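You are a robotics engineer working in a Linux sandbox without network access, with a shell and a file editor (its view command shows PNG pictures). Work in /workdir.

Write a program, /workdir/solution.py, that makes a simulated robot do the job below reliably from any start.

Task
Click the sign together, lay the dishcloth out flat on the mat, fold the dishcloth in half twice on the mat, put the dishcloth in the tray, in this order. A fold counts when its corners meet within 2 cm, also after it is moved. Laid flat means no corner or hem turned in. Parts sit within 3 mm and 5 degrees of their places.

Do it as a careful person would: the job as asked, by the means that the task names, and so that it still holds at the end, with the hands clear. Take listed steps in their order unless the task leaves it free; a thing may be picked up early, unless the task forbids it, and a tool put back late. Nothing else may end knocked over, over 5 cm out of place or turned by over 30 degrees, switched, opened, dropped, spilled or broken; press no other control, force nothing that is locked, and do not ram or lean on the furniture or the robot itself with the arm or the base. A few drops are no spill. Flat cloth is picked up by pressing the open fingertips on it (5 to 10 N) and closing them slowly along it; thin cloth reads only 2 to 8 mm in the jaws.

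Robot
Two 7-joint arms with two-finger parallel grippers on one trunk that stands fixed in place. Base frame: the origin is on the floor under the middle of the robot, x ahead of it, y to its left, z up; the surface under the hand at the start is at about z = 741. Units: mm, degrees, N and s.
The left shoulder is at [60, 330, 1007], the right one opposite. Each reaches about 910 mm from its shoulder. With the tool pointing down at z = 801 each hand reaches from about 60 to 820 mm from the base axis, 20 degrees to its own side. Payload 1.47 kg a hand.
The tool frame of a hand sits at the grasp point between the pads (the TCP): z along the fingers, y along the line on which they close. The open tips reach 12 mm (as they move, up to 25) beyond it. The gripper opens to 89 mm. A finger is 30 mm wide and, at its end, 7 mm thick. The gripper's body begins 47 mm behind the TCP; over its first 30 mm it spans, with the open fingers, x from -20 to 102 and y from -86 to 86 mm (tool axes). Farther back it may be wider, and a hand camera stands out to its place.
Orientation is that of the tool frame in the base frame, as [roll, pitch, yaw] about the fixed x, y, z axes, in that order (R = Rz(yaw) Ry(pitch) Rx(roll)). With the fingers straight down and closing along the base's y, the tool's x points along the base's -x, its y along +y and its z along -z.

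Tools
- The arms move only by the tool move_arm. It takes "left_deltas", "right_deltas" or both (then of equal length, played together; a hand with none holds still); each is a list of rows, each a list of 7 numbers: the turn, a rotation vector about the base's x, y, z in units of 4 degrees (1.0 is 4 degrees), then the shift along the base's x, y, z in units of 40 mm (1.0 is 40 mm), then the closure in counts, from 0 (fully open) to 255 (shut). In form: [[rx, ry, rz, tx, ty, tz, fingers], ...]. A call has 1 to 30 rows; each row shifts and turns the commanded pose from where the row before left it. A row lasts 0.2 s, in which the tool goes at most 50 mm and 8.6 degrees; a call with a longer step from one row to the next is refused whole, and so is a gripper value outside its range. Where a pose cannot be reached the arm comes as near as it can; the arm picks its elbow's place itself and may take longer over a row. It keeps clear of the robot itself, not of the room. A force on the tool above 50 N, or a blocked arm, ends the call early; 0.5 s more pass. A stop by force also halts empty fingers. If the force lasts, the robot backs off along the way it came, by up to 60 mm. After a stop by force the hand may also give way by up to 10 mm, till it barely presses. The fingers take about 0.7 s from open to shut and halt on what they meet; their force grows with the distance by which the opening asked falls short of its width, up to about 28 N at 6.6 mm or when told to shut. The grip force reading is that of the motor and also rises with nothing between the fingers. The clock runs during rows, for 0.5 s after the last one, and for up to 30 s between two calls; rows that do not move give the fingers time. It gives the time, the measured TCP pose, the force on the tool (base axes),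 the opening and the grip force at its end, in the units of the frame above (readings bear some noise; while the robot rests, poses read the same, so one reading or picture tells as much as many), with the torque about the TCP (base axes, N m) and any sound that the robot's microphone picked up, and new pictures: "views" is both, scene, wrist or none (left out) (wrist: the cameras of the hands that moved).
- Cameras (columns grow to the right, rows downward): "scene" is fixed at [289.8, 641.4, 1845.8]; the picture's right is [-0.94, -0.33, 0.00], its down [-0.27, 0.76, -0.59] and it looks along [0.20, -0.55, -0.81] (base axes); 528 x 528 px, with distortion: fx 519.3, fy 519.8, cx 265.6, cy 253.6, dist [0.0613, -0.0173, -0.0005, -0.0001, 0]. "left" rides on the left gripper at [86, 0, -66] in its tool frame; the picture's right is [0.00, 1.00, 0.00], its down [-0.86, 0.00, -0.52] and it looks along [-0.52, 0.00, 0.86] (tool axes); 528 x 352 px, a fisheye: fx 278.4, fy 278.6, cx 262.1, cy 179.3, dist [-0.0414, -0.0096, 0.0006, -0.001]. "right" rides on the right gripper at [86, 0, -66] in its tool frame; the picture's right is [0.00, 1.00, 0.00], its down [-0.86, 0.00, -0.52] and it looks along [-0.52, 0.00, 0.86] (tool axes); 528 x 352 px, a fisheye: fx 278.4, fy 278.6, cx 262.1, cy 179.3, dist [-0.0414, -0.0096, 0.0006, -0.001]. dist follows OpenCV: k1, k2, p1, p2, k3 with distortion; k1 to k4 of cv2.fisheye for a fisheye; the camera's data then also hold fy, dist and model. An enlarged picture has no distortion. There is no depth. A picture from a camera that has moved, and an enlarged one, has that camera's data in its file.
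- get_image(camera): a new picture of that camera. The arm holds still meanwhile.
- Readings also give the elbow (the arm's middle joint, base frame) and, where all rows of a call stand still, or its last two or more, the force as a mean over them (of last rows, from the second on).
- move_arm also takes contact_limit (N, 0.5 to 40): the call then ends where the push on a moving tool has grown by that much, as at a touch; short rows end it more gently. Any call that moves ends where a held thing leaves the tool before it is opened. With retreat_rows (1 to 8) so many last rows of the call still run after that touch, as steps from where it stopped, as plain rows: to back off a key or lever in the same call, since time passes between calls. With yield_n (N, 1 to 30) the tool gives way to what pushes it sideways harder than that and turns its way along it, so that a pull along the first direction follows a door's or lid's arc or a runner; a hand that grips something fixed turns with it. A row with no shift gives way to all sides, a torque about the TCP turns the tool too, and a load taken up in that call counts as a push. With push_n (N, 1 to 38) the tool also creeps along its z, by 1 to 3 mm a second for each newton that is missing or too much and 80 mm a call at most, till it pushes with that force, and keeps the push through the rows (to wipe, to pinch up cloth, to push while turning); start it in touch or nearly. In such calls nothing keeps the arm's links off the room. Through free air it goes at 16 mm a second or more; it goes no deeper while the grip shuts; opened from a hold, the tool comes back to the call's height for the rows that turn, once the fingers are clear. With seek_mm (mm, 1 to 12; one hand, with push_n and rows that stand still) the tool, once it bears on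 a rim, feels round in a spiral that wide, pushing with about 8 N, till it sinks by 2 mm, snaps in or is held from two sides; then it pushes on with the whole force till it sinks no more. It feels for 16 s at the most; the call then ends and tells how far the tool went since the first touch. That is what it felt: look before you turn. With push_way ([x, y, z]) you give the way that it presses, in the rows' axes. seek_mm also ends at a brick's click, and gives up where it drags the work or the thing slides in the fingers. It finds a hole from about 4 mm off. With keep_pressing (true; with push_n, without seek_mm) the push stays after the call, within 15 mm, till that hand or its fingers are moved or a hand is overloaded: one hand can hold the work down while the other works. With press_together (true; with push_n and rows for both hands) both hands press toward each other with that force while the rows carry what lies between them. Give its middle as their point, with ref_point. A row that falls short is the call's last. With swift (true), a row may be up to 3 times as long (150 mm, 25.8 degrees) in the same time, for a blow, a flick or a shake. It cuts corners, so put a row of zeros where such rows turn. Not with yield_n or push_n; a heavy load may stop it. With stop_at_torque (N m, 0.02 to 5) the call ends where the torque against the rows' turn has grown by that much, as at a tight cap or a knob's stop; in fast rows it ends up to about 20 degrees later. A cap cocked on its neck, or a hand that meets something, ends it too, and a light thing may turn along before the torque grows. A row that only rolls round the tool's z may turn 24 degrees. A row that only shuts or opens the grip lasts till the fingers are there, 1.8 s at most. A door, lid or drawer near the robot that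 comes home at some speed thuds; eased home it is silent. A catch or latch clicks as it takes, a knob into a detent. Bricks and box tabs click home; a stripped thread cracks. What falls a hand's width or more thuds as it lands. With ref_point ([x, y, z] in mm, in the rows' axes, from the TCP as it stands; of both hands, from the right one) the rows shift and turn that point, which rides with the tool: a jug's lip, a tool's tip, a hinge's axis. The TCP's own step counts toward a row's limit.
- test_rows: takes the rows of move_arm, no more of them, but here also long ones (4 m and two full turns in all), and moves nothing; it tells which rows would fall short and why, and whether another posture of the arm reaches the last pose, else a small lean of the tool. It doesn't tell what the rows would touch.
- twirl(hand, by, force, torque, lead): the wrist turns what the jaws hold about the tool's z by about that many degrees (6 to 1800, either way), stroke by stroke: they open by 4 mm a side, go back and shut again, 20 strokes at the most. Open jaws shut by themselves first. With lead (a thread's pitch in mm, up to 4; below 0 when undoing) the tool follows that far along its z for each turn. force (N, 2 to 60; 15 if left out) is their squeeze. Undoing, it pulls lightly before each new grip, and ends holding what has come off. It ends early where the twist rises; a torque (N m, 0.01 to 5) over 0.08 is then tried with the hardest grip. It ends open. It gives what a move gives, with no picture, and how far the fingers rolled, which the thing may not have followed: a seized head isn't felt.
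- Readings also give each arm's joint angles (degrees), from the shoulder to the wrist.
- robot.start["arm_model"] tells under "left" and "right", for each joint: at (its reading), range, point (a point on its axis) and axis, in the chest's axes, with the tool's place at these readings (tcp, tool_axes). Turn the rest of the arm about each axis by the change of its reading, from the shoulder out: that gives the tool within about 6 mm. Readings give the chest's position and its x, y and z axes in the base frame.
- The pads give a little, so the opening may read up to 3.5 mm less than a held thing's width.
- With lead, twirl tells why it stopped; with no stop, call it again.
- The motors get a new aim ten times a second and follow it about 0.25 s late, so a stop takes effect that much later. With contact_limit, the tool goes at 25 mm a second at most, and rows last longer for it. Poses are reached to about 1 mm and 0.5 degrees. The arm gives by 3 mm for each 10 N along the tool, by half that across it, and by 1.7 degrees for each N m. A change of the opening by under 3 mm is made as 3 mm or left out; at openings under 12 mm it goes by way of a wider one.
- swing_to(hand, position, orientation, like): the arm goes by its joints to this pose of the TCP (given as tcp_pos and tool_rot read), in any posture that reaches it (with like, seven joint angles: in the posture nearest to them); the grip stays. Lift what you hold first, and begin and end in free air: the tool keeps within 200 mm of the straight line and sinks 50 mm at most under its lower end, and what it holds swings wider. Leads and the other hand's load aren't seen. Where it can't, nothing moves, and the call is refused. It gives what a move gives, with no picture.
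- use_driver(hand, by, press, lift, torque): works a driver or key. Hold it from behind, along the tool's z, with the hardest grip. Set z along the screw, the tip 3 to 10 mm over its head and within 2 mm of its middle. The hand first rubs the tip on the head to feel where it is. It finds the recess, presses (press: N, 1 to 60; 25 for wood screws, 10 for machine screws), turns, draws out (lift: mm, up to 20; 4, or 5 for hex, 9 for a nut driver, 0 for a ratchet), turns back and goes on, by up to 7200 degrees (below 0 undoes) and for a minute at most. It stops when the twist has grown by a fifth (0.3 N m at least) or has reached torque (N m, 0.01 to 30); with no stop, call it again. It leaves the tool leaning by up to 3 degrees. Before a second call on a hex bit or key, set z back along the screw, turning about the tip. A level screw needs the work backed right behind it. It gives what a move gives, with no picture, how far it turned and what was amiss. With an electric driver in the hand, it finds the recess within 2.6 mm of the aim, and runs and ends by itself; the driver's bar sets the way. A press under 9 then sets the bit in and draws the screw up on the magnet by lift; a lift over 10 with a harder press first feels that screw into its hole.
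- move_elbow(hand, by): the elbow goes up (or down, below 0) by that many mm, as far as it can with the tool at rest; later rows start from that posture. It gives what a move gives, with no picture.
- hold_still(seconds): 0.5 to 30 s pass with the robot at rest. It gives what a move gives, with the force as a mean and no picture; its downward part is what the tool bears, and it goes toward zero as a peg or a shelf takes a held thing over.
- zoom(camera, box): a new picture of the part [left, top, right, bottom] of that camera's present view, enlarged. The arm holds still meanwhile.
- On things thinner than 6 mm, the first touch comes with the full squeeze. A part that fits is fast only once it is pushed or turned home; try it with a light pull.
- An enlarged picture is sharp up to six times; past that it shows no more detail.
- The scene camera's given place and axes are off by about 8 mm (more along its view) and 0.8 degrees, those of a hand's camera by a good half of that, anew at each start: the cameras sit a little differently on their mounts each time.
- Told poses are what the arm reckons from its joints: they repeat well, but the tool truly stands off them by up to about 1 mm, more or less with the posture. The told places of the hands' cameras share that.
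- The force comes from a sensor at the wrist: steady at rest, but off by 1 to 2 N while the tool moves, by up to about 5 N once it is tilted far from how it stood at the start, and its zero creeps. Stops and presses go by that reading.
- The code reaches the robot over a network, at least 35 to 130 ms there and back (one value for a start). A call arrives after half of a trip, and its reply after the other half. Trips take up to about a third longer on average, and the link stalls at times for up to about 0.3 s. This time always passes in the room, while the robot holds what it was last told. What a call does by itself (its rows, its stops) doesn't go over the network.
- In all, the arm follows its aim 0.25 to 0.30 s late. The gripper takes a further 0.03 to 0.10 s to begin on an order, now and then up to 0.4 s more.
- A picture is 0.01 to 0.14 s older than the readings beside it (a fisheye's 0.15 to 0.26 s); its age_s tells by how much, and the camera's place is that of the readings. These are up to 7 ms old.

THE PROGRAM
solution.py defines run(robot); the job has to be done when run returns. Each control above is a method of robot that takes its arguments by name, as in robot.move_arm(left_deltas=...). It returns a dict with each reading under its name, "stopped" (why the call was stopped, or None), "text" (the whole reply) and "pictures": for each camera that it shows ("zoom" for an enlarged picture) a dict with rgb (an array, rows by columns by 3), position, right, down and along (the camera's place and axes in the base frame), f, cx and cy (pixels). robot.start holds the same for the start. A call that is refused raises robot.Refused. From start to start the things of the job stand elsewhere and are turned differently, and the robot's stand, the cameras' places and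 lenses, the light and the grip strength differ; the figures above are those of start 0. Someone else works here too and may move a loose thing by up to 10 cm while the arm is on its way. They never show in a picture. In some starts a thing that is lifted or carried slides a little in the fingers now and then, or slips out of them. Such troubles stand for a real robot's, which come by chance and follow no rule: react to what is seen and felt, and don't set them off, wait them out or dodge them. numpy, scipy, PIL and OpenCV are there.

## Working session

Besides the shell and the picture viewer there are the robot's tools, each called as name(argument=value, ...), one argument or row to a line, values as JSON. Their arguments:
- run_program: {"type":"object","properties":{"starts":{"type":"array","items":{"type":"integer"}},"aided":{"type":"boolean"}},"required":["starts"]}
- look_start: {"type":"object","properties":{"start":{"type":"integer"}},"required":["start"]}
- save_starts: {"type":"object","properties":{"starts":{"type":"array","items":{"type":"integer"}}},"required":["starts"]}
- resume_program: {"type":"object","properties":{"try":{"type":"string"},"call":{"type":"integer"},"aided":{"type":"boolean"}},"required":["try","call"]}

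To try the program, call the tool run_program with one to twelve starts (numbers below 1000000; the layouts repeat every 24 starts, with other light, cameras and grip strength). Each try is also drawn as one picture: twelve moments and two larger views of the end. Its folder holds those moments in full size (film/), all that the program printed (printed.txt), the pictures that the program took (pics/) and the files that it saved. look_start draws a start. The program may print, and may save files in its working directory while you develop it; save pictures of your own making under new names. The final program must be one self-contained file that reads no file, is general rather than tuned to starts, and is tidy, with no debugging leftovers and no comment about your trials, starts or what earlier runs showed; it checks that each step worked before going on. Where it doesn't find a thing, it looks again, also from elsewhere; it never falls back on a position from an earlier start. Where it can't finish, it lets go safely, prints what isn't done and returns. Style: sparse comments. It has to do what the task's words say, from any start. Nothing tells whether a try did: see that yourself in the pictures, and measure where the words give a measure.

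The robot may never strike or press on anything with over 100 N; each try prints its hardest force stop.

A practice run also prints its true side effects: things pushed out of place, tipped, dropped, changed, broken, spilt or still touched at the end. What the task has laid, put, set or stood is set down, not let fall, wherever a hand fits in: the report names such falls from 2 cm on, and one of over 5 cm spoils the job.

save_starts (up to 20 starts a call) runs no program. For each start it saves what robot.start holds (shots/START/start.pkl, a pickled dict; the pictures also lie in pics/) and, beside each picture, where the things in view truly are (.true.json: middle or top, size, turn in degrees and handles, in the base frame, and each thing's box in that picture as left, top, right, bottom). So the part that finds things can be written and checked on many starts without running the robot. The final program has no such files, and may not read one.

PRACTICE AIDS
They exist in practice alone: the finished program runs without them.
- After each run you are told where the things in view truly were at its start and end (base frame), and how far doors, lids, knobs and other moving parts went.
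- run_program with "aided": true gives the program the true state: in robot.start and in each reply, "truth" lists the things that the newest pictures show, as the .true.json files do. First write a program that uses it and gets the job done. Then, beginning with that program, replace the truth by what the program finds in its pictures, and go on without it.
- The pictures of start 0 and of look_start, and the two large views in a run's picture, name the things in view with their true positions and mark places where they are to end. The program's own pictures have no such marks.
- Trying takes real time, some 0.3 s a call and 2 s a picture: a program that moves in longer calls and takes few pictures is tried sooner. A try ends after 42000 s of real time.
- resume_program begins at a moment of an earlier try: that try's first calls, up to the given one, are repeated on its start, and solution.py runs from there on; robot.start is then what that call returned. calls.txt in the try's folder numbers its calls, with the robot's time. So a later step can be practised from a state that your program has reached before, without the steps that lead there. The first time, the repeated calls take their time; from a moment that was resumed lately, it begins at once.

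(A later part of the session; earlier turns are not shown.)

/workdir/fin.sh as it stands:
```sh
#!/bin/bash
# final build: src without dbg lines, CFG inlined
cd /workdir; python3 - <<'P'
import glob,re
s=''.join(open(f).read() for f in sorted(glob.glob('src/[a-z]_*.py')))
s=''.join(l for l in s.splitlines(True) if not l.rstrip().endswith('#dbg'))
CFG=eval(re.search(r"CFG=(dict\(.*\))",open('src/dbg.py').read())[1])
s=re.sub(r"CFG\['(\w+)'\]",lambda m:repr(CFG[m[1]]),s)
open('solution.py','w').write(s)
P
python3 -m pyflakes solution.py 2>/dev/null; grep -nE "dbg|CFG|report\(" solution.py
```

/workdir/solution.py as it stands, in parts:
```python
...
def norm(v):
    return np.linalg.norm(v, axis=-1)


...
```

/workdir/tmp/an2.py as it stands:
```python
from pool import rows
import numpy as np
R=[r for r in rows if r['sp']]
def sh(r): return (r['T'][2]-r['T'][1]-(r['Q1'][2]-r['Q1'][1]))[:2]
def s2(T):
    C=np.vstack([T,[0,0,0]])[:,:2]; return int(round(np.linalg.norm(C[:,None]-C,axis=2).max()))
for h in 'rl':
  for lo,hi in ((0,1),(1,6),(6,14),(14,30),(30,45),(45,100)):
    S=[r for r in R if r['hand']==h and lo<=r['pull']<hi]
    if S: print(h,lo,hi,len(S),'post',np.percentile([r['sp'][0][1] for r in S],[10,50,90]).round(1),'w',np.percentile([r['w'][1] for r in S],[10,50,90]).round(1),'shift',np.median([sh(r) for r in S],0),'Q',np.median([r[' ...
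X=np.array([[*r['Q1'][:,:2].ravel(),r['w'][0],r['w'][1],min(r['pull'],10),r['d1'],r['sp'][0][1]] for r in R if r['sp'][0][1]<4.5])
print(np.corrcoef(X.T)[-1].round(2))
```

run_program(
  starts=[72,76,77,80,82,86,88,89,92,93,94,95],
  aided=true,
)

```text
start 72: the program ran to its end; ended at 349 s after 191 calls; force stops 0; side effects: none; picture: runs/198_start72/film.png
truly, at the start (base frame, mm): card frame middle [678.0, -317.0, 769.0], turned -164.0 degrees; offer card middle [693.0, 149.0, 778.0], turned -87.0 degrees; header clip middle [689.0, 272.0, 755.0], turned 82.0 degrees; sign post middle [685.0, -209.0, 749.0], turned 176.0 degrees; sign post middle [670.0, -111.0, 749.0], turned 98.0 degrees; dishcloth middle [458.0, 253.0, 739.0], its own corners [[316.0, 462.0, 741.0], [273.0, 199.0, 674.0], [592.0, 52.0, 742.0], [691.0, 315.0, 741.0]], 100% lying open; mat top [490.0, -100.0, 741.0], turned -90.0 degrees; show tray top [545.0, -543.0, 744.0], turned -80.0 degrees
truly, at the end (base frame, mm): card frame middle [678.0, -317.0, 769.0], turned -164.0 degrees; offer card middle [693.0, 149.0, 778.0], turned -87.0 degrees; header clip middle [689.0, 272.0, 755.0], turned 82.0 degrees; sign post middle [685.0, -209.0, 749.0], turned 176.0 degrees; sign post middle [670.0, -111.0, 749.0], turned 98.0 degrees; dishcloth middle [558.0, -532.0, 751.0], its own corners [[618.0, -433.0, 747.0], [597.0, -429.0, 756.0], [602.0, -425.0, 756.0], [590.0, -428.0, 753.0]], 27% lying open; mat top [490.0, -100.0, 741.0], turned -90.0 degrees; show tray top [545.0, -543.0, 744.0], turned -80.0 degrees; tray middle [545.0, -543.0, 771.0], turned -80.0 degrees

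start 76: the program ran to its end; ended at 346 s after 188 calls; force stops 0; side effects: none; picture: runs/198_start76/film.png
truly, at the start (base frame, mm): card frame middle [619.0, -209.0, 769.0], turned 18.0 degrees; offer card middle [644.0, 78.0, 778.0], turned -92.0 degrees; header clip middle [706.0, 148.0, 755.0], turned 96.0 degrees; sign post middle [659.0, -328.0, 749.0], turned 115.0 degrees; sign post middle [742.0, -320.0, 749.0], turned -153.0 degrees; dishcloth middle [402.0, 270.0, 739.0], its own corners [[249.0, 472.0, 741.0], [223.0, 204.0, 671.0], [547.0, 77.0, 742.0], [631.0, 345.0, 741.0]], 100% lying open; mat top [440.0, -150.0, 741.0], turned -90.0 degrees; show tray top [490.0, -585.0, 744.0], turned -92.0 degrees
truly, at the end (base frame, mm): card frame middle [619.0, -209.0, 769.0], turned 18.0 degrees; offer card middle [644.0, 78.0, 778.0], turned -92.0 degrees; header clip middle [706.0, 148.0, 755.0], turned 96.0 degrees; sign post middle [659.0, -328.0, 749.0], turned 115.0 degrees; sign post middle [742.0, -320.0, 749.0], turned -153.0 degrees; dishcloth middle [425.0, -573.0, 750.0], its own corners [[496.0, -481.0, 758.0], [498.0, -488.0, 750.0], [495.0, -478.0, 752.0], [497.0, -481.0, 747.0]], 26% lying open; mat top [440.0, -150.0, 741.0], turned -90.0 degrees; show tray top [490.0, -585.0, 744.0], turned -92.0 degrees; tray middle [490.0, -585.0, 772.0], turned -92.0 degrees

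start 77: the program ran to its end; ended at 306 s after 172 calls; force stops 0; side effects: none; picture: runs/198_start77/film.png
truly, at the start (base frame, mm): card frame middle [683.0, -55.0, 768.0], turned -178.0 degrees; offer card middle [697.0, 162.0, 778.0], turned -103.0 degrees; header clip middle [634.0, 251.0, 755.0], turned 95.0 degrees; sign post middle [738.0, -223.0, 749.0], turned 125.0 degrees; sign post middle [677.0, -166.0, 749.0], turned -86.0 degrees; dishcloth middle [400.0, 307.0, 739.0], its own corners [[221.0, 406.0, 675.0], [227.0, 132.0, 738.0], [622.0, 213.0, 741.0], [561.0, 488.0, 741.0]], 100% lying open; mat top [440.0, -50.0, 741.0], turned -90.0 degrees; show tray top [524.0, -487.0, 744.0], turned -81.0 degrees; sign foot middle [665.0, 50.0, 752.0], turned -90.0 degrees; card block middle [696.0, 162.0, 750.0], turned -103.0 degrees; tray middle [524.0, -487.0, 771.0], turned -81.0 degrees
truly, at the end (base frame, mm): card frame middle [683.0, -55.0, 768.0], turned -178.0 degrees; offer card middle [697.0, 162.0, 778.0], turned -103.0 degrees; header clip middle [634.0, 251.0, 755.0], turned 95.0 degrees; sign post middle [738.0, -223.0, 749.0], turned 125.0 degrees; sign post middle [677.0, -166.0, 749.0], turned -86.0 degrees; dishcloth middle [514.0, -481.0, 750.0], its own corners [[571.0, -384.0, 752.0], [553.0, -375.0, 757.0], [551.0, -372.0, 757.0], [554.0, -376.0, 751.0]], 28% lying open; mat top [440.0, -50.0, 741.0], turned -90.0 degrees; show tray top [524.0, -487.0, 744.0], turned -81.0 degrees; tray middle [524.0, -487.0, 771.0], turned -81.0 degrees

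start 80: the program ran to its end; ended at 576 s after 311 calls; force stops 0; side effects: none; picture: runs/198_start80/film.png
truly, at the start (base frame, mm): card frame middle [684.0, -127.0, 768.0], turned -114.0 degrees; offer card middle [679.0, 257.0, 778.0], turned -88.0 degrees; header clip middle [702.0, 403.0, 755.0], turned 6.0 degrees; sign post middle [610.0, 261.0, 749.0], turned -27.0 degrees; sign post middle [803.0, -183.0, 749.0], turned 130.0 degrees; dishcloth middle [409.0, 314.0, 740.0], its own corners [[273.0, 526.0, 741.0], [222.0, 265.0, 677.0], [545.0, 121.0, 742.0], [633.0, 347.0, 741.0]], 97% lying open; mat top [440.0, 0.0, 741.0], turned -90.0 degrees; show tray top [522.0, -421.0, 744.0], turned -87.0 degrees; card block middle [677.0, 256.0, 750.0], turned -88.0 degrees; sign foot middle [665.0, 100.0, 752.0], turned -90.0 degrees; tray middle [522.0, -421.0, 771.0], turned -87.0 degrees
truly, at the end (base frame, mm): card frame middle [684.0, -127.0, 768.0], turned -114.0 degrees; offer card middle [679.0, 257.0, 778.0], turned -88.0 degrees; header clip middle [702.0, 403.0, 755.0], turned 6.0 degrees; sign post middle [610.0, 261.0, 749.0], turned -27.0 degrees; sign post middle [803.0, -183.0, 749.0], turned 130.0 degrees; dishcloth middle [466.0, -419.0, 750.0], its own corners [[541.0, -333.0, 750.0], [530.0, -325.0, 748.0], [524.0, -315.0, 749.0], [523.0, -319.0, 745.0]], 26% lying open; mat top [440.0, 0.0, 741.0], turned -90.0 degrees; show tray top [522.0, -421.0, 744.0], turned -87.0 degrees; tray middle [522.0, -421.0, 772.0], turned -87.0 degrees
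Trying again: not all layers of the cloth were taken.
Trying again: not all layers of the cloth were taken.

start 82: the program ran to its end; ended at 309 s after 174 calls; force stops 0; side effects: none; picture: runs/198_start82/film.png
truly, at the start (base frame, mm): card frame middle [700.0, -240.0, 768.0], turned -79.0 degrees; offer card middle [743.0, 162.0, 778.0], turned -100.0 degrees; header clip middle [721.0, 269.0, 755.0], turned -3.0 degrees; sign post middle [676.0, -98.0, 750.0], turned -20.0 degrees; sign post middle [767.0, -70.0, 749.0], turned 109.0 degrees; dishcloth middle [461.0, 312.0, 740.0], its own corners [[267.0, 431.0, 698.0], [274.0, 153.0, 736.0], [673.0, 198.0, 741.0], [637.0, 477.0, 741.0]], 100% lying open; mat top [490.0, -50.0, 741.0], turned -90.0 degrees; show tray top [592.0, -472.0, 744.0], turned -91.0 degrees; sign foot middle [715.0, 50.0, 752.0], turned -90.0 degrees
truly, at the end (base frame, mm): card frame middle [700.0, -240.0, 768.0], turned -79.0 degrees; offer card middle [743.0, 162.0, 778.0], turned -100.0 degrees; header clip middle [721.0, 269.0, 755.0], turned -3.0 degrees; sign post middle [676.0, -98.0, 750.0], turned -20.0 degrees; sign post middle [767.0, -70.0, 749.0], turned 109.0 degrees; dishcloth middle [518.0, -457.0, 750.0], its own corners [[571.0, -358.0, 763.0], [579.0, -360.0, 754.0], [583.0, -361.0, 753.0], [586.0, -365.0, 745.0]], 26% lying open; mat top [490.0, -50.0, 741.0], turned -90.0 degrees; show tray top [591.0, -469.0, 744.0], turned -92.0 degrees; tray middle [591.0, -469.0, 772.0], turned -92.0 degrees

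start 86: the program ran to its end; ended at 345 s after 193 calls; force stops 0; side effects: none; picture: runs/198_start86/film.png
truly, at the start (base frame, mm): card frame middle [751.0, -263.0, 768.0], turned -141.0 degrees; offer card middle [763.0, 161.0, 778.0], turned -71.0 degrees; header clip middle [779.0, 326.0, 755.0], turned -79.0 degrees; sign post middle [690.0, 205.0, 749.0], turned -34.0 degrees; sign post middle [721.0, -60.0, 749.0], turned 54.0 degrees; dishcloth middle [510.0, 308.0, 739.0], its own corners [[378.0, 523.0, 741.0], [322.0, 264.0, 675.0], [637.0, 106.0, 742.0], [741.0, 358.0, 741.0]], 100% lying open; mat top [540.0, -50.0, 741.0], turned -90.0 degrees; show tray top [629.0, -493.0, 744.0], turned -84.0 degrees
truly, at the end (base frame, mm): card frame middle [751.0, -263.0, 768.0], turned -141.0 degrees; offer card middle [763.0, 161.0, 778.0], turned -71.0 degrees; header clip middle [780.0, 326.0, 755.0], turned -80.0 degrees; sign post middle [694.0, 203.0, 749.0], turned -35.0 degrees; sign post middle [721.0, -60.0, 749.0], turned 54.0 degrees; dishcloth middle [560.0, -491.0, 750.0], its own corners [[609.0, -387.0, 757.0], [609.0, -387.0, 748.0], [615.0, -387.0, 747.0], [619.0, -393.0, 745.0]], 27% lying open; mat top [540.0, -50.0, 741.0], turned -90.0 degrees; show tray top [628.0, -491.0, 744.0], turned -85.0 degrees; tray middle [628.0, -491.0, 772.0], turned -85.0 degrees

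start 88: the program crashed; ended at 0 s after 0 calls; force stops 0; side effects: none; picture: runs/198_start88/film.png
truly, at the start (base frame, mm): card frame middle [685.0, -271.0, 768.0], turned 109.0 degrees; offer card middle [735.0, 154.0, 778.0], turned -93.0 degrees; header clip middle [654.0, 177.0, 755.0], turned -109.0 degrees; sign post middle [696.0, -180.0, 749.0], turned 25.0 degrees; sign post middle [771.0, -290.0, 749.0], turned -121.0 degrees; dishcloth middle [474.0, 249.0, 742.0], its own corners [[279.0, 408.0, 740.0], [264.0, 128.0, 729.0], [661.0, 114.0, 754.0], [680.0, 375.0, 741.0]], 100% lying open; mat top [490.0, -100.0, 741.0], turned -90.0 degrees; show tray top [609.0, -524.0, 744.0], turned -99.0 degrees; tray middle [609.0, -524.0, 771.0], turned -99.0 degrees; card block middle [734.0, 154.0, 750.0], turned -93.0 degrees; sign foot middle [715.0, 0.0, 752.0], turned -90.0 degrees
truly, at the end (base frame, mm): card frame middle [685.0, -271.0, 768.0], turned 109.0 degrees; offer card middle [735.0, 154.0, 778.0], turned -93.0 degrees; header clip middle [654.0, 177.0, 755.0], turned -109.0 degrees; sign post middle [696.0, -180.0, 749.0], turned 25.0 degrees; sign post middle [771.0, -290.0, 749.0], turned -121.0 degrees; dishcloth middle [474.0, 249.0, 742.0], its own corners [[279.0, 408.0, 740.0], [264.0, 128.0, 729.0], [661.0, 114.0, 754.0], [680.0, 375.0, 741.0]], 100% lying open; mat top [490.0, -100.0, 741.0], turned -90.0 degrees; show tray top [609.0, -524.0, 744.0], turned -99.0 degrees; tray middle [609.0, -524.0, 771.0], turned -99.0 degrees; card block middle [734.0, 154.0, 750.0], turned -93.0 degrees; sign foot middle [715.0, 0.0, 752.0], turned -90.0 degrees
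Traceback (most recent call last):
  File "solution.py", line 2837, in run
    rig=recall(robot); keep(rig); rig.left_to_do=collections.defaultdict(int,{"putting the cloth in the tray":0})
  File "solution.py", line 2791, in recall
    rig=restore(robot,sorted(__import__('glob').glob('/workdir/states/%d.pkl'%(72+n)))[0]); fake_sign(rig); rig.layout=72+n; return rig
                      ~~~~~~~~~~~~~~~~~~~~~~~~~~~~~~~~~~~~~~~~~~~~~~~~~~~~~~~~~~~~~~~~^^^
IndexError: list index out of range

start 89: the program ran to its end; ended at 316 s after 174 calls; force stops 0; side effects: none; picture: runs/198_start89/film.png
truly, at the start (base frame, mm): card frame middle [640.0, -146.0, 769.0], turned -168.0 degrees; offer card middle [687.0, 216.0, 778.0], turned -70.0 degrees; header clip middle [716.0, 326.0, 755.0], turned -90.0 degrees; sign post middle [650.0, -49.0, 749.0], turned 162.0 degrees; sign post middle [723.0, -103.0, 749.0], turned -98.0 degrees; dishcloth middle [384.0, 328.0, 736.0], its own corners [[230.0, 485.0, 689.0], [228.0, 206.0, 674.0], [569.0, 178.0, 742.0], [584.0, 459.0, 741.0]], 92% lying open; mat top [440.0, 0.0, 741.0], turned -90.0 degrees; show tray top [495.0, -425.0, 744.0], turned -99.0 degrees; tray middle [495.0, -425.0, 771.0], turned -99.0 degrees; card block middle [686.0, 216.0, 750.0], turned -70.0 degrees; sign foot middle [665.0, 100.0, 752.0], turned -90.0 degrees; leaflet middle [860.0, 113.0, 873.0], turned -88.0 degrees; stock carton middle [870.0, -520.0, 795.0], turned -90.0 degrees
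truly, at the end (base frame, mm): card frame middle [640.0, -146.0, 769.0], turned -168.0 degrees; offer card middle [687.0, 216.0, 778.0], turned -70.0 degrees; header clip middle [716.0, 326.0, 755.0], turned -90.0 degrees; sign post middle [650.0, -49.0, 749.0], turned 162.0 degrees; sign post middle [723.0, -103.0, 749.0], turned -98.0 degrees; dishcloth middle [423.0, -404.0, 750.0], its own corners [[495.0, -313.0, 756.0], [491.0, -312.0, 755.0], [493.0, -313.0, 754.0], [494.0, -317.0, 746.0]], 26% lying open; mat top [440.0, 0.0, 741.0], turned -90.0 degrees; show tray top [495.0, -423.0, 744.0], turned -100.0 degrees; tray middle [495.0, -423.0, 772.0], turned -100.0 degrees

start 92: the program crashed; ended at 0 s after 0 calls; force stops 0; side effects: none; picture: runs/198_start92/film.png
truly, at the start (base frame, mm): card frame middle [681.0, -186.0, 768.0], turned -6.0 degrees; offer card middle [641.0, 204.0, 778.0], turned -94.0 degrees; header clip middle [622.0, 384.0, 755.0], turned 91.0 degrees; sign post middle [790.0, -135.0, 749.0], turned 11.0 degrees; sign post middle [662.0, -80.0, 749.0], turned 113.0 degrees; dishcloth middle [410.0, 331.0, 740.0], its own corners [[216.0, 466.0, 708.0], [216.0, 185.0, 727.0], [615.0, 202.0, 741.0], [599.0, 483.0, 741.0]], 100% lying open; mat top [440.0, -50.0, 741.0], turned -90.0 degrees; show tray top [522.0, -482.0, 744.0], turned -93.0 degrees; sign foot middle [665.0, 50.0, 752.0], turned -90.0 degrees; card block middle [639.0, 204.0, 750.0], turned -94.0 degrees
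truly, at the end (base frame, mm): card frame middle [681.0, -186.0, 768.0], turned -6.0 degrees; offer card middle [641.0, 204.0, 778.0], turned -94.0 degrees; header clip middle [622.0, 384.0, 755.0], turned 91.0 degrees; sign post middle [790.0, -135.0, 749.0], turned 11.0 degrees; sign post middle [662.0, -80.0, 749.0], turned 113.0 degrees; dishcloth middle [410.0, 331.0, 740.0], its own corners [[216.0, 466.0, 708.0], [216.0, 185.0, 727.0], [615.0, 202.0, 741.0], [599.0, 483.0, 741.0]], 100% lying open; mat top [440.0, -50.0, 741.0], turned -90.0 degrees; show tray top [522.0, -482.0, 744.0], turned -93.0 degrees; sign foot middle [665.0, 50.0, 752.0], turned -90.0 degrees; card block middle [639.0, 204.0, 750.0], turned -94.0 degrees
Traceback (most recent call last):
  File "solution.py", line 2837, in run
    rig=recall(robot); keep(rig); rig.left_to_do=collections.defaultdict(int,{"putting the cloth in the tray":0})
  File "solution.py", line 2791, in recall
    rig=restore(robot,sorted(__import__('glob').glob('/workdir/states/%d.pkl'%(72+n)))[0]); fake_sign(rig); rig.layout=72+n; return rig
                      ~~~~~~~~~~~~~~~~~~~~~~~~~~~~~~~~~~~~~~~~~~~~~~~~~~~~~~~~~~~~~~~~^^^
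IndexError: list index out of range

start 93: the program crashed; ended at 0 s after 0 calls; force stops 0; side effects: none; picture: runs/198_start93/film.png
truly, at the start (base frame, mm): card frame middle [787.0, -276.0, 768.0], turned 92.0 degrees; offer card middle [685.0, 183.0, 778.0], turned -116.0 degrees; header clip middle [790.0, 311.0, 755.0], turned -82.0 degrees; sign post middle [626.0, -139.0, 749.0], turned 47.0 degrees; sign post middle [629.0, -279.0, 749.0], turned -42.0 degrees; dishcloth middle [414.0, 388.0, 740.0], its own corners [[208.0, 456.0, 683.0], [266.0, 192.0, 741.0], [646.0, 324.0, 741.0], [550.0, 588.0, 741.0]], 100% lying open; mat top [440.0, -50.0, 741.0], turned -90.0 degrees; show tray top [554.0, -489.0, 744.0], turned -91.0 degrees; tray middle [554.0, -489.0, 771.0], turned -91.0 degrees; sign foot middle [665.0, 50.0, 752.0], turned -90.0 degrees
truly, at the end (base frame, mm): card frame middle [787.0, -276.0, 768.0], turned 92.0 degrees; offer card middle [685.0, 183.0, 778.0], turned -116.0 degrees; header clip middle [790.0, 311.0, 755.0], turned -82.0 degrees; sign post middle [626.0, -139.0, 749.0], turned 47.0 degrees; sign post middle [629.0, -279.0, 749.0], turned -42.0 degrees; dishcloth middle [414.0, 388.0, 740.0], its own corners [[208.0, 456.0, 683.0], [266.0, 192.0, 741.0], [646.0, 324.0, 741.0], [550.0, 588.0, 741.0]], 100% lying open; mat top [440.0, -50.0, 741.0], turned -90.0 degrees; show tray top [554.0, -489.0, 744.0], turned -91.0 degrees; tray middle [554.0, -489.0, 771.0], turned -91.0 degrees; sign foot middle [665.0, 50.0, 752.0], turned -90.0 degrees
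Traceback (most recent call last):
  File "solution.py", line 2837, in run
    rig=recall(robot); keep(rig); rig.left_to_do=collections.defaultdict(int,{"putting the cloth in the tray":0})
  File "solution.py", line 2791, in recall
    rig=restore(robot,sorted(__import__('glob').glob('/workdir/states/%d.pkl'%(72+n)))[0]); fake_sign(rig); rig.layout=72+n; return rig
                      ~~~~~~~~~~~~~~~~~~~~~~~~~~~~~~~~~~~~~~~~~~~~~~~~~~~~~~~~~~~~~~~~^^^
IndexError: list index out of range

start 94: the program ran to its end; ended at 329 s after 177 calls; force stops 0; side effects: none; picture: runs/198_start94/film.png
truly, at the start (base frame, mm): card frame middle [702.0, -204.0, 768.0], turned -170.0 degrees; offer card middle [639.0, 302.0, 778.0], turned -62.0 degrees; header clip middle [679.0, 409.0, 755.0], turned 107.0 degrees; sign post middle [761.0, -99.0, 749.0], turned -139.0 degrees; sign post middle [645.0, -81.0, 749.0], turned -127.0 degrees; dishcloth middle [405.0, 338.0, 739.0], its own corners [[227.0, 515.0, 731.0], [223.0, 237.0, 686.0], [576.0, 168.0, 742.0], [620.0, 446.0, 741.0]], 100% lying open; mat top [440.0, 0.0, 741.0], turned -90.0 degrees; show tray top [540.0, -423.0, 744.0], turned -98.0 degrees; card block middle [637.0, 301.0, 750.0], turned -62.0 degrees; tray middle [540.0, -423.0, 771.0], turned -98.0 degrees; sign foot middle [665.0, 100.0, 752.0], turned -90.0 degrees
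truly, at the end (base frame, mm): card frame middle [702.0, -204.0, 768.0], turned -170.0 degrees; offer card middle [639.0, 302.0, 778.0], turned -62.0 degrees; header clip middle [679.0, 409.0, 755.0], turned 107.0 degrees; sign post middle [761.0, -99.0, 749.0], turned -139.0 degrees; sign post middle [645.0, -81.0, 749.0], turned -127.0 degrees; dishcloth middle [470.0, -409.0, 750.0], its own corners [[534.0, -319.0, 756.0], [526.0, -311.0, 756.0], [536.0, -313.0, 754.0], [538.0, -316.0, 748.0]], 27% lying open; mat top [440.0, 0.0, 741.0], turned -90.0 degrees; show tray top [540.0, -423.0, 744.0], turned -98.0 degrees; tray middle [540.0, -423.0, 772.0], turned -98.0 degrees

start 95: the program ran to its end; ended at 314 s after 175 calls; force stops 0; side effects: none; picture: runs/198_start95/film.png
truly, at the start (base frame, mm): card frame middle [769.0, -265.0, 768.0], turned -172.0 degrees; offer card middle [757.0, 193.0, 778.0], turned -61.0 degrees; header clip middle [639.0, 404.0, 755.0], turned -21.0 degrees; sign post middle [698.0, -104.0, 749.0], turned 169.0 degrees; sign post middle [768.0, 85.0, 749.0], turned 62.0 degrees; dishcloth middle [460.0, 263.0, 740.0], its own corners [[267.0, 393.0, 703.0], [269.0, 113.0, 731.0], [666.0, 141.0, 741.0], [633.0, 399.0, 772.0]], 100% lying open; mat top [490.0, -50.0, 741.0], turned -90.0 degrees; show tray top [537.0, -486.0, 744.0], turned -103.0 degrees; tray middle [537.0, -486.0, 771.0], turned -103.0 degrees; card block middle [756.0, 192.0, 750.0], turned -61.0 degrees; sign foot middle [715.0, 50.0, 752.0], turned -90.0 degrees
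truly, at the end (base frame, mm): card frame middle [769.0, -265.0, 768.0], turned -172.0 degrees; offer card middle [757.0, 193.0, 778.0], turned -61.0 degrees; header clip middle [639.0, 404.0, 755.0], turned -21.0 degrees; sign post middle [698.0, -104.0, 749.0], turned 169.0 degrees; sign post middle [768.0, 85.0, 749.0], turned 62.0 degrees; dishcloth middle [470.0, -464.0, 749.0], its own corners [[546.0, -380.0, 762.0], [541.0, -376.0, 757.0], [544.0, -376.0, 755.0], [545.0, -380.0, 748.0]], 27% lying open; mat top [490.0, -50.0, 741.0], turned -90.0 degrees; show tray top [537.0, -486.0, 744.0], turned -103.0 degrees; tray middle [537.0, -486.0, 772.0], turned -103.0 degrees
```

```bash
cd /workdir; python3 tmp/c5.py 198 | cut -c1-330; ls states; for s in 72 76 77 80 82 86 89 94 95; do grep -E "^#[0-9]+ (s|c|way) " runs/198_start$s/log.txt | tr '\n' ' '; echo; done
```

```text
72 p010 sh [-4,18] [2.4,2.4] [19,-9][4,-11] r p21 sc 8/7 8/4 O [9,-6,16] drag 4 Q [[2,-1,2],[5,4,10]] 18 > [[15,-7,0],[2,-2,2],[-2,0,10]] 21 T [[12,-3,-5],[5,-6,1],[-13,-16,-5]] 28 ov [[12,-1,-3],[6,-3,0],[-14,-11,-9]] 29 m0.92
76 p010 sh [10,16] [4.3,3.3] [0,-3][4,-9] r p22 sc 7/6 7/4 O [4,-7,16] drag 2 Q [[-1,0,2],[8,10,8]] 18 > [[-1,-2,-1],[-1,0,2],[-1,5,6]] 10 T [[-1,-4,-1],[-4,-11,3],[-5,-8,11]] 14 ov [[-2,-3,-5],[-4,-10,-2],[-1,-3,6]] 11 m0.96
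77 p010 sh [5,11] [3.1,2.4] [0,-5][4,-6] r p17 sc 6/5 7/4 O [8,-11,16] drag 2 Q [[-2,-1,1],[5,1,9]] 13 > [[1,-4,-2],[-1,-1,1],[0,-2,8]] 10 T [[-2,-4,-6],[-1,-5,0],[-18,-18,1]] 26 ov [[-2,-5,-6],[-1,-3,0],[-17,-16,-5]] 24 m0.93
80 p010 sh [5,14] [4.0,3.6] [3,-8][6,-8] r p20 sc 8/6 7/2 3/2 4/4 O [3,-6,17] drag 7 Q [[-1,2,2],[3,1,10]] 14 > [[2,-8,-1],[-3,-2,1],[-10,-15,7]] 19 T [[1,-5,-2],[-6,-11,1],[-16,-21,3]] 27 ov [[1,-4,-4],[-6,-10,-1],[-17,-18,1]] 25 m0.91
82 p010 sh [6,9] [2.4,2.4] [-1,-4][4,-7] r p21 sc 8/6 4/4 O [5,-11,21] drag 5 Q [[-1,3,2],[6,9,12]] 20 > [[0,-5,-1],[-1,3,2],[-3,1,11]] 14 T [[-4,-5,-4],[3,1,1],[-4,-10,15]] 20 ov [[-3,-4,-8],[4,1,1],[12,3,10]] 24 m0.90
86 p010 sh [6,17] [2.5,3.1] [0,-4][3,-6] r p19 sc 8/6 4/4 O [6,-7,20] drag 7 Q [[4,7,0],[9,12,10]] 21 > [[1,-4,-2],[4,6,0],[2,5,9]] 15 T [[-2,-6,-1],[7,1,2],[2,-4,13]] 15 ov [[-3,-6,-2],[6,1,1],[6,1,10]] 17 m0.91
89 p010 sh [8,16] [2.5,2.5] [2,-2][5,-6] l p24 sc 8/6 4/4 O [7,6,12] drag 23 Q [[2,11,5],[7,11,12]] 19 > [[2,-1,-2],[2,12,1],[1,7,9]] 14 T [[-2,-5,-2],[3,1,2],[-1,-1,10]] 13 ov [[-1,-4,-8],[2,1,1],[-2,0,2]] 11 m0.83
94 p010 sh [5,12] [2.3,2.3] [0,-6][5,-7] r p19 sc 7/4 4/4 O [18,-13,13] drag 0 Q [[10,2,1],[15,2,9]] 20 > [[0,-5,-2],[11,2,1],[8,-2,7]] 13 T [[-1,-4,-6],[11,0,-1],[2,-11,8]] 17 ov [[-2,-3,-6],[10,2,2],[2,-6,2]] 15 m0.91
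95 p010 sh [8,14] [2.5,2.5] [-1,-6][5,-7] r p26 sc 9/7 4/4 O [3,-12,20] drag 5 Q [[-1,0,2],[6,6,12]] 19 > [[0,-6,-1],[0,0,2],[0,1,12]] 15 T [[-2,-5,-3],[3,-1,2],[-2,-9,16]] 19 ov [[-1,-4,-7],[3,0,2],[-2,-4,7]] 14 m0.88
72.pkl
73.pkl
74.pkl
75.pkl
76.pkl
77.pkl
78.pkl
79.pkl
80.pkl
81.pkl
82.pkl
83.pkl
85.pkl
86.pkl
87.pkl
89.pkl
90.pkl
91.pkl
94.pkl
95.pkl
#150 way 16.8 [-0.03  0.21 -0.98] heading -81 #158 s [[14,-7,0],[2,-5,2],[-6,-9,10]] y200 #162 c [[12,-3,-5],[5,-6,1],[-13,-16,-5]] y-329 
#148 way 16.9 [ 0.01  0.21 -0.98] heading -93 #160 s [[-1,-2,-1],[-3,-4,1],[-4,-1,8]] y178 #164 c [[-1,-4,-1],[-3,-11,3],[-4,-8,11]] y-336 
#127 way 16.8 [-0.03  0.21 -0.98] heading -81 #136 s [[0,-5,-2],[-2,-6,1],[-3,-10,8]] y194 #140 c [[-2,-5,-6],[-1,-5,0],[-17,-20,1]] y-328 
#156 way 16.9 [-0.01  0.21 -0.98] heading -88 #212 way 16.9 [-0.01  0.21 -0.98] heading -88 #268 way 16.9 [-0.01  0.21 -0.98] heading -88 #276 s [[2,-8,-1],[-3,-5,2],[-11,-15,8]] y195 #280 c [[2,-5,-2],[-4,-13,1],[-13,-24,3]] y-323 
#130 way 17.8 [-0.01  0.21 -0.98] heading -87 #138 s [[-1,-4,-1],[-1,3,2],[-4,-1,12]] y184 #141 c [[-3,-5,-4],[3,1,1],[-3,-10,15]] y-319 
#148 way 16.8 [-0.02  0.21 -0.98] heading -84 #156 s [[0,-3,-2],[3,5,1],[0,1,9]] y188 #160 c [[-3,-6,-1],[6,1,2],[2,-3,13]] y-346 
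#130 way 16.9 [ 0.01  0.21 -0.98] heading -94 #138 s [[1,-2,-2],[1,6,1],[-1,1,9]] y204 #142 c [[-1,-6,-2],[2,0,1],[-2,-1,10]] y-321 
#133 way 17.8 [-0.01  0.21 -0.98] heading -88 #141 s [[0,-4,-2],[11,2,1],[7,-4,7]] y174 #144 c [[-1,-4,-6],[11,1,-1],[3,-11,8]] y-317 
#131 way 17.8 [ 0.02  0.21 -0.98] heading -95 #141 s [[-1,-6,-1],[-1,0,2],[-2,-3,13]] y178 #144 c [[-1,-5,-3],[3,-1,1],[-1,-9,16]] y-332 
```

```bash
cd /workdir; ls -la --time-style=full-iso runs/198_start72/solution.py runs/198_start72/log.txt runs/198_start72/state.pkl runs/198_start95/log.txt runs/198_start80/log.txt runs/198_start88/printed.txt tmp/an1.py tmp/an2.py solution.py | cut -c30-; cp tmp/src_197/*.py src/; ./fin.sh; cmp solution.py tmp/final_197.py && echo same
```

```text
16 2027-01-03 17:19:18.178166914 +0000 runs/198_start72/log.txt
68 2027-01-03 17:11:05.600809494 +0000 runs/198_start72/solution.py
88 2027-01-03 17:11:07.968213603 +0000 runs/198_start72/state.pkl
47 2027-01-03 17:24:18.376096881 +0000 runs/198_start80/log.txt
11 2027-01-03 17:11:05.750399166 +0000 runs/198_start88/printed.txt
71 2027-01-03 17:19:04.730416673 +0000 runs/198_start95/log.txt
68 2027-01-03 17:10:24.542436981 +0000 solution.py
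74 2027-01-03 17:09:39.310396007 +0000 tmp/an1.py
68 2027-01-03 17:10:14.709977117 +0000 tmp/an2.py
same
```

```bash
cd /workdir/tmp; cat > an3.py <<'E'
import glob,numpy as np
def sp(T,k):
    C=np.vstack([T,[0,0,0]])[:,:k]; return int(round(np.linalg.norm(C[:,None]-C,axis=2).max()))
A=[]
for d in sorted(glob.glob('/workdir/runs/1[6-9]*')):
    try: L=[l.split()[1:] for l in open(d+'/log.txt')]
    except OSError: continue
    T=[np.array(eval(w[-3])) for w in L if w and w[0]=='tray' and 'SPREAD' in w]
    if len(T)<2: continue
    n=d.split('/')[-1]
    if int(n[:3])<176: print(n,[' '.join(w) for w in L if w[0] in('CFG','over')],[t.tolist() for t in T]); continue
    A.append((n,T[0],T[1]))
for k in (3,2):
    print(k,'before',sorted(sp(a,k) for _,a,b in A)); print(k,'after ',sorted(sp(b,k) for _,a,b in A))
for n,a,b in sorted(A,key=lambda r:(r[1][2]-r[1][1])[:2]@(.82,.57)): print(n[:3]+n[9:],(a[2]-a[1]).tolist(),'d',((b[2]-b[1])-(a[2]-a[1])).tolist(),'dc2',(b[1]-a[1]).tolist(),sp(a,3),sp(b,3),end=' | ')
E
python3 an3.py | cut -c1-6000; cat ../dev/e77.py; grep -n -A28 "^def straighten" ../runs/172*/solution.py | head -70; grep -n -B1 -A22 "^def overhang" ../runs/172*/solution.py | head -50
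```

```text
169_start77 ['over 17 seen 12 [544,-377,749]', 'over 4 seen 2 [524,-375,760]'] [[[-2, -5, -4], [4, 0, 2], [-17, -19, -1]], [[-3, -4, -7], [2, 0, 1], [-4, -7, -3]]]
170_start77 ['over 17 seen 12 [544,-377,749]', 'over 17 seen 11 [544,-377,750]'] [[[-2, -5, -4], [4, 0, 2], [-17, -19, -1]], [[-2, -5, -5], [4, 0, 1], [-17, -19, -2]]]
171_start76 ['over 21 seen 14 [486,-481,747]', 'over 11 seen 9 [469,-472,761]', 'over 11 seen 7 [460,-468,761]'] [[[0, -3, -2], [0, -3, 2], [-21, -23, 2]], [[-1, -3, -5], [-1, -2, 1], [-11, -9, -6]], [[1, -1, -3], [0, -1, 2], [-11, -8, -5]]]
172_start77 ['over 17 seen 12 [544,-377,749]', 'over 4 seen 3 [525,-375,759]'] [[[-2, -5, -4], [4, 0, 2], [-17, -19, -1]], [[-3, -4, -6], [2, 0, 1], [-4, -7, -2]]]
173_start77 ['over 17 seen 12 [544,-377,749]', 'over 4 seen 1 [541,-373,759]'] [[[-2, -5, -4], [4, 0, 2], [-17, -19, -1]], [[-3, -4, -7], [2, 0, 1], [-4, -6, -2]]]
174_start77 ['over 17 seen 11 [544,-377,749]', 'over 18 seen 14 [538,-376,754]'] [[[-2, -5, -4], [4, 0, 2], [-17, -19, -1]], [[-3, -4, -7], [2, 0, 1], [-18, -19, -6]]]
175_start82 ['over 16 seen 6 [565,-366,749]', 'over 17 seen -0 [549,-362,758]', 'over 13 seen -5 [533,-358,764]'] [[[-3, -9, -4], [-4, 1, 2], [-16, -8, 4]], [[-3, -7, -11], [-4, 0, 2], [-17, -5, -5]], [[-2, -7, -10], [-4, -1, 3], [-13, -4, 1]]]
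3 before [7, 8, 10, 10, 10, 10, 10, 11, 11, 11, 11, 11, 11, 12, 12, 12, 13, 13, 13, 13, 13, 14, 14, 14, 14, 14, 14, 15, 15, 15, 15, 15, 15, 15, 15, 15, 16, 16, 16, 16, 17, 17, 17, 17, 17, 18, 18, 18, 19, 19, 20, 20, 22, 23, 25, 27, 28, 34, 38]
3 after  [8, 8, 9, 9, 9, 9, 10, 10, 10, 10, 10, 11, 11, 11, 11, 11, 11, 11, 11, 12, 12, 12, 12, 12, 13, 13, 13, 13, 13, 13, 14, 14, 14, 14, 14, 14, 14, 15, 15, 15, 15, 15, 16, 16, 16, 17, 17, 17, 18, 21, 21, 22, 23, 24, 24, 25, 28, 33, 37]
2 before [5, 5, 5, 5, 5, 6, 6, 6, 6, 6, 6, 7, 7, 7, 7, 7, 8, 8, 8, 8, 8, 8, 8, 9, 9, 9, 9, 9, 9, 9, 9, 10, 10, 10, 10, 10, 11, 11, 11, 11, 12, 12, 12, 12, 13, 13, 13, 14, 14, 14, 14, 17, 22, 23, 25, 26, 28, 33, 37]
2 after  [4, 4, 5, 5, 5, 5, 6, 6, 6, 6, 6, 6, 6, 6, 6, 7, 7, 7, 8, 8, 8, 8, 8, 8, 8, 9, 9, 9, 9, 9, 9, 9, 9, 10, 10, 10, 10, 10, 11, 11, 11, 11, 11, 12, 13, 14, 14, 15, 15, 16, 17, 17, 17, 21, 23, 25, 28, 30, 37]
196274 [-19, -11, -3] d [1, 0, -4] dc2 [-1, 1, -1] 22 22 | 17676 [-17, -13, 3] d [2, 4, -5] dc2 [0, 2, -1] 23 18 | 19877 [-17, -13, 1] d [1, 0, -6] dc2 [0, 2, 0] 25 24 | 19872 [-18, -10, -6] d [-2, 2, -3] dc2 [1, 3, -1] 28 28 | 17776 [-15, -9, -2] d [1, 3, -1] dc2 [0, 0, 0] 18 16 | 187259 [-3, -21, 14] d [-1, 5, -10] dc2 [2, 1, -1] 38 37 | 17672 [-10, -10, 6] d [-1, 0, -5] dc2 [1, 2, 0] 15 15 | 19880 [-10, -10, 2] d [-1, 2, 0] dc2 [0, 1, -2] 27 25 | 19894 [-9, -11, 9] d [1, 3, -9] dc2 [-1, 2, 3] 17 15 | 187254 [-11, -7, 1] d [-1, 0, -2] dc2 [1, 0, -1] 14 14 | 180252 [-8, -10, 9] d [1, 2, -2] dc2 [0, 0, 1] 17 15 | 19882 [-7, -11, 14] d [15, 13, -5] dc2 [1, 0, 0] 20 24 | 180248 [-7, -10, 14] d [0, 3, -7] dc2 [1, 1, 0] 20 14 | 180244 [-7, -8, 14] d [-1, 1, -5] dc2 [0, 1, 2] 18 16 | 196271 [-8, -6, 10] d [11, 10, -4] dc2 [0, 1, 2] 16 21 | 187261 [-6, -8, 14] d [10, 10, -6] dc2 [0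, 2, -1] 19 23 | 187263 [-8, -4, 3] d [-1, 2, -3] dc2 [1, 1, 0] 11 12 | 196278 [-5, -8, 11] d [-1, 1, -3] dc2 [1, 1, -1] 16 14 | 19895 [-5, -8, 14] d [0, 4, -9] dc2 [0, 1, 0] 19 14 | 187264 [-7, -5, 10] d [0, 1, -6] dc2 [0, 0, 0] 15 12 | 17677 [-9, -2, 4] d [0, 1, -5] dc2 [0, 0, -1] 10 9 | 17690 [-6, -6, 6] d [11, 12, -3] dc2 [0, 2, -2] 15 13 | 181249 [-8, -2, 12] d [1, 4, -8] dc2 [0, 1, 0] 16 11 | 196268 [-8, -2, 4] d [2, 2, 0] dc2 [-1, 0, -3] 13 10 | 187262 [-5, -6, 12] d [0, 3, -7] dc2 [0, 1, 1] 17 10 | 187253 [-6, -4, 12] d [8, 7, -4] dc2 [1, 0, 0] 16 21 | 196277 [-5, -5, 11] d [-1, 1, -6] dc2 [0, 1, 0] 14 12 | 19886 [-5, -5, 11] d [5, 5, -2] dc2 [-1, 0, -1] 15 17 | 180249 [-7, -2, 5] d [3, 2, -3] dc2 [0, 1, -1] 11 13 | 17674 [-5, -4, 7] d [-1, 5, -4] dc2 [1, 2, 0] 15 11 | 17689 [-4, -5, 7] d [5, 4, -2] dc2 [0, -1, 0] 10 11 | 17680 [-5, -3, 11] d [0, 0, -4] dc2 [1, -1, 0] 14 13 | 180241 [-4, -4, 8] d [0, 1, -2] dc2 [1, 0, 0] 11 9 | 181250 [-5, -2, 7] d [0, 1, -2] dc2 [0, 1, 0] 10 10 | 196283 [-5, -2, 8] d [1, 0, -2] dc2 [-1, 2, 1] 11 10 | 17685 [-4, -3, 11] d [1, 2, -5] dc2 [0, 0, 0] 15 14 | 17673 [-3, -4, 7] d [5, 4, -5] dc2 [-1, 0, -1] 10 12 | 187256 [-2, -5, 5] d [0, 0, 0] dc2 [0, 0, 0] 15 15 | 19889 [-4, -2, 8] d [0, 1, -7] dc2 [-1, 0, -1] 13 11 | 180245 [-3, -2, 12] d [0, 0, -6] dc2 [0, 2, 0] 18 17 | 181242 [-3, -1, 8] d [0, 0, -1] dc2 [0, 0, 0] 14 14 | 187255 [-3, -1, 2] d [1, 2, 0] dc2 [0, 2, 0] 7 11 | 196280 [-3, -1, 7] d [1, 4, -2] dc2 [0, 1, 1] 11 9 | 17678 [-2, -2, 8] d [0, 1, -1] dc2 [0, 0, 0] 12 11 | 17682 [-2, -2, 11] d [0, 0, -5] dc2 [0, 0, -1] 15 13 | 180251 [-2, -2, 3] d [6, 4, 0] dc2 [1, 3, 0] 8 12 | 187258 [-2, -2, 9] d [6, 6, -5] dc2 [1, 1, -1] 12 14 | 196282 [-2, -2, 10] d [1, -1, 0] dc2 [-1, 0, 0] 13 13 | 180243 [-3, 1, 6] d [0, 0, -4] dc2 [-1,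 1, -1] 12 15 | 17679 [-2, 0, 13] d [0, 0, -1] dc2 [-1, 1, 0] 17 16 | 180246 [0, -2, 12] d [1, 0, 0] dc2 [-1, 1, 0] 17 17 | 196281 [-2, 1, 9] d [1, 1, -3] dc2 [0, 1, -1] 13 11 | 187257 [-2, 2, 10] d [0, 0, -2] dc2 [-1, 0, 0] 15 13 | 187260 [-2, 2, 6] d [0, -1, -4] dc2 [1, 4, -2] 13 9 | 196290 [-2, 2, 8] d [0, 1, -5] dc2 [-1, 1, -1] 14 10 | 196279 [-1, 2, 5] d [0, 0, -3] dc2 [0, 3, -2] 10 8 | 19876 [-1, 3, 8] d [4, 4, 0] dc2 [0, 1, -5] 14 11 | 180247 [4, -2, 6] d [-1, 0, -4] dc2 [0, 3, 0] 11 8 | 180250 [11, 26, 6] d [-1, -3, 7] dc2 [0, -1, 0] 34 33 | 
def run(robot):
    global QUIET; QUIET=False
    name,line=open('/workdir/dev/cfgs.txt').read().strip().split(' ',1); CFG.update(eval('dict(%s)'%line))
    n=int(name.split('start')[1])
    if 'arm_model' not in robot.start:
        robot.start['arm_model']=pickle.load(open('/workdir/shots/%d/start.pkl'%(n%24),'rb'))['arm_model']
    for s in ('left','right'): robot.start.setdefault('pictures',{}).update(robot.get_image(camera=s)['pictures'])
    robot.start.update({k:v for k,v in robot.hold_still(seconds=.5).items() if k!='pictures'})
    rig=restore(robot,'/workdir/runs/%s/state.pkl'%name); ORDER[:]=[3,2,1,0]
    for k in range(CFG.get('n',2)+1):
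        cloth=Cloth(see_tray(rig),QUARTER); report(rig,cloth,'tray'); rig.right.eye.zoom(cloth.p,300)
        C=corners_true(rig); over=-(C[3]-C[1])@cloth.R[:,1]; dbg('over %.0f seen %.0f'%(over,overhang(cloth)),fmt(C[1]))
        if over<6 or k==CFG.get('n',2): break
        straighten(rig,cloth)
2518:def straighten(rig, laid, overhang):
2519-    """Turns the top sheet back, under the open fingertips, about the corner where the two creases meet."""
2520-    pivot, opening = laid.point(laid.corner((-1, 1))), CFG['ro']
2521-    yaws = laid.yaw - np.degrees(overhang / 200) * np.linspace(1, 0, 10)
2522-    tracks = [[(pivot + turn(Z, yaw) @ (CFG['rx'], -CFG['ry'], 12 + tip(opening)), tool(yaw + spin)) for yaw in yaws] for spin in (0, 180)]
2523-    stance = easiest(stances(rig.right, tracks, opening))
2524-    hands = approach([stance], opening)
2525-    together(hands, [[(None, None, None)] * 3])
2526-    bear_on(hands, CFG['rp'])
2527-    level, z = stance.track[0][1].T @ rig.right.aim_R, rig.right.aim_p[2]
2528-    where(rig, 'pressed')  #dbg
2529-    together(hands, [[(at(p, z), R @ level, None) for p, R in stance.track]], push_n=CFG['rp'], push_way=DOWN)
2530-    where(rig, 'slid')  #dbg
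2531-    for k in range(CFG.get('st', 0)): together(hands, [[(rig.right.aim_p + Z * 3, None, None)]]); where(rig, 'up')  #dbg
2532-    rise(hands)
2533-    where(rig, 'risen')  #dbg
2534-
2535-
2536-# ---------------------------------------------------------------- the job
2537-
2538-def persist(rig, step, *arguments):
2539-    """Runs a step, which begins by looking, until it has worked."""
2540-    for attempt in range(3):
2541-        try:
2542-            return step(rig, attempt, *arguments)
2543-        except Failed as why:
2544-            print(f"Trying again: {why}.")
2545-            back_off(rig)
2546-    raise Hopeless("it failed three times")
2512-
2513:def overhang(laid):
2514-    """How far the top sheet's free corner has swung out beyond the others."""
2515-    return laid.edge(1, 1, 85, 50) - laid.edge(1, -1, 85, 50) - QUARTER[1]
2516-
2517-
2518-def straighten(rig, laid, overhang):
2519-    """Turns the top sheet back, under the open fingertips, about the corner where the two creases meet."""
2520-    pivot, opening = laid.point(laid.corner((-1, 1))), CFG['ro']
2521-    yaws = laid.yaw - np.degrees(overhang / 200) * np.linspace(1, 0, 10)
2522-    tracks = [[(pivot + turn(Z, yaw) @ (CFG['rx'], -CFG['ry'], 12 + tip(opening)), tool(yaw + spin)) for yaw in yaws] for spin in (0, 180)]
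2523-    stance = easiest(stances(rig.right, tracks, opening))
2524-    hands = approach([stance], opening)
2525-    together(hands, [[(None, None, None)] * 3])
2526-    bear_on(hands, CFG['rp'])
2527-    level, z = stance.track[0][1].T @ rig.right.aim_R, rig.right.aim_p[2]
2528-    where(rig, 'pressed')  #dbg
2529-    together(hands, [[(at(p, z), R @ level, None) for p, R in stance.track]], push_n=CFG['rp'], push_way=DOWN)
2530-    where(rig, 'slid')  #dbg
2531-    for k in range(CFG.get('st', 0)): together(hands, [[(rig.right.aim_p + Z * 3, None, None)]]); where(rig, 'up')  #dbg
2532-    rise(hands)
2533-    where(rig, 'risen')  #dbg
2534-
2535-
```

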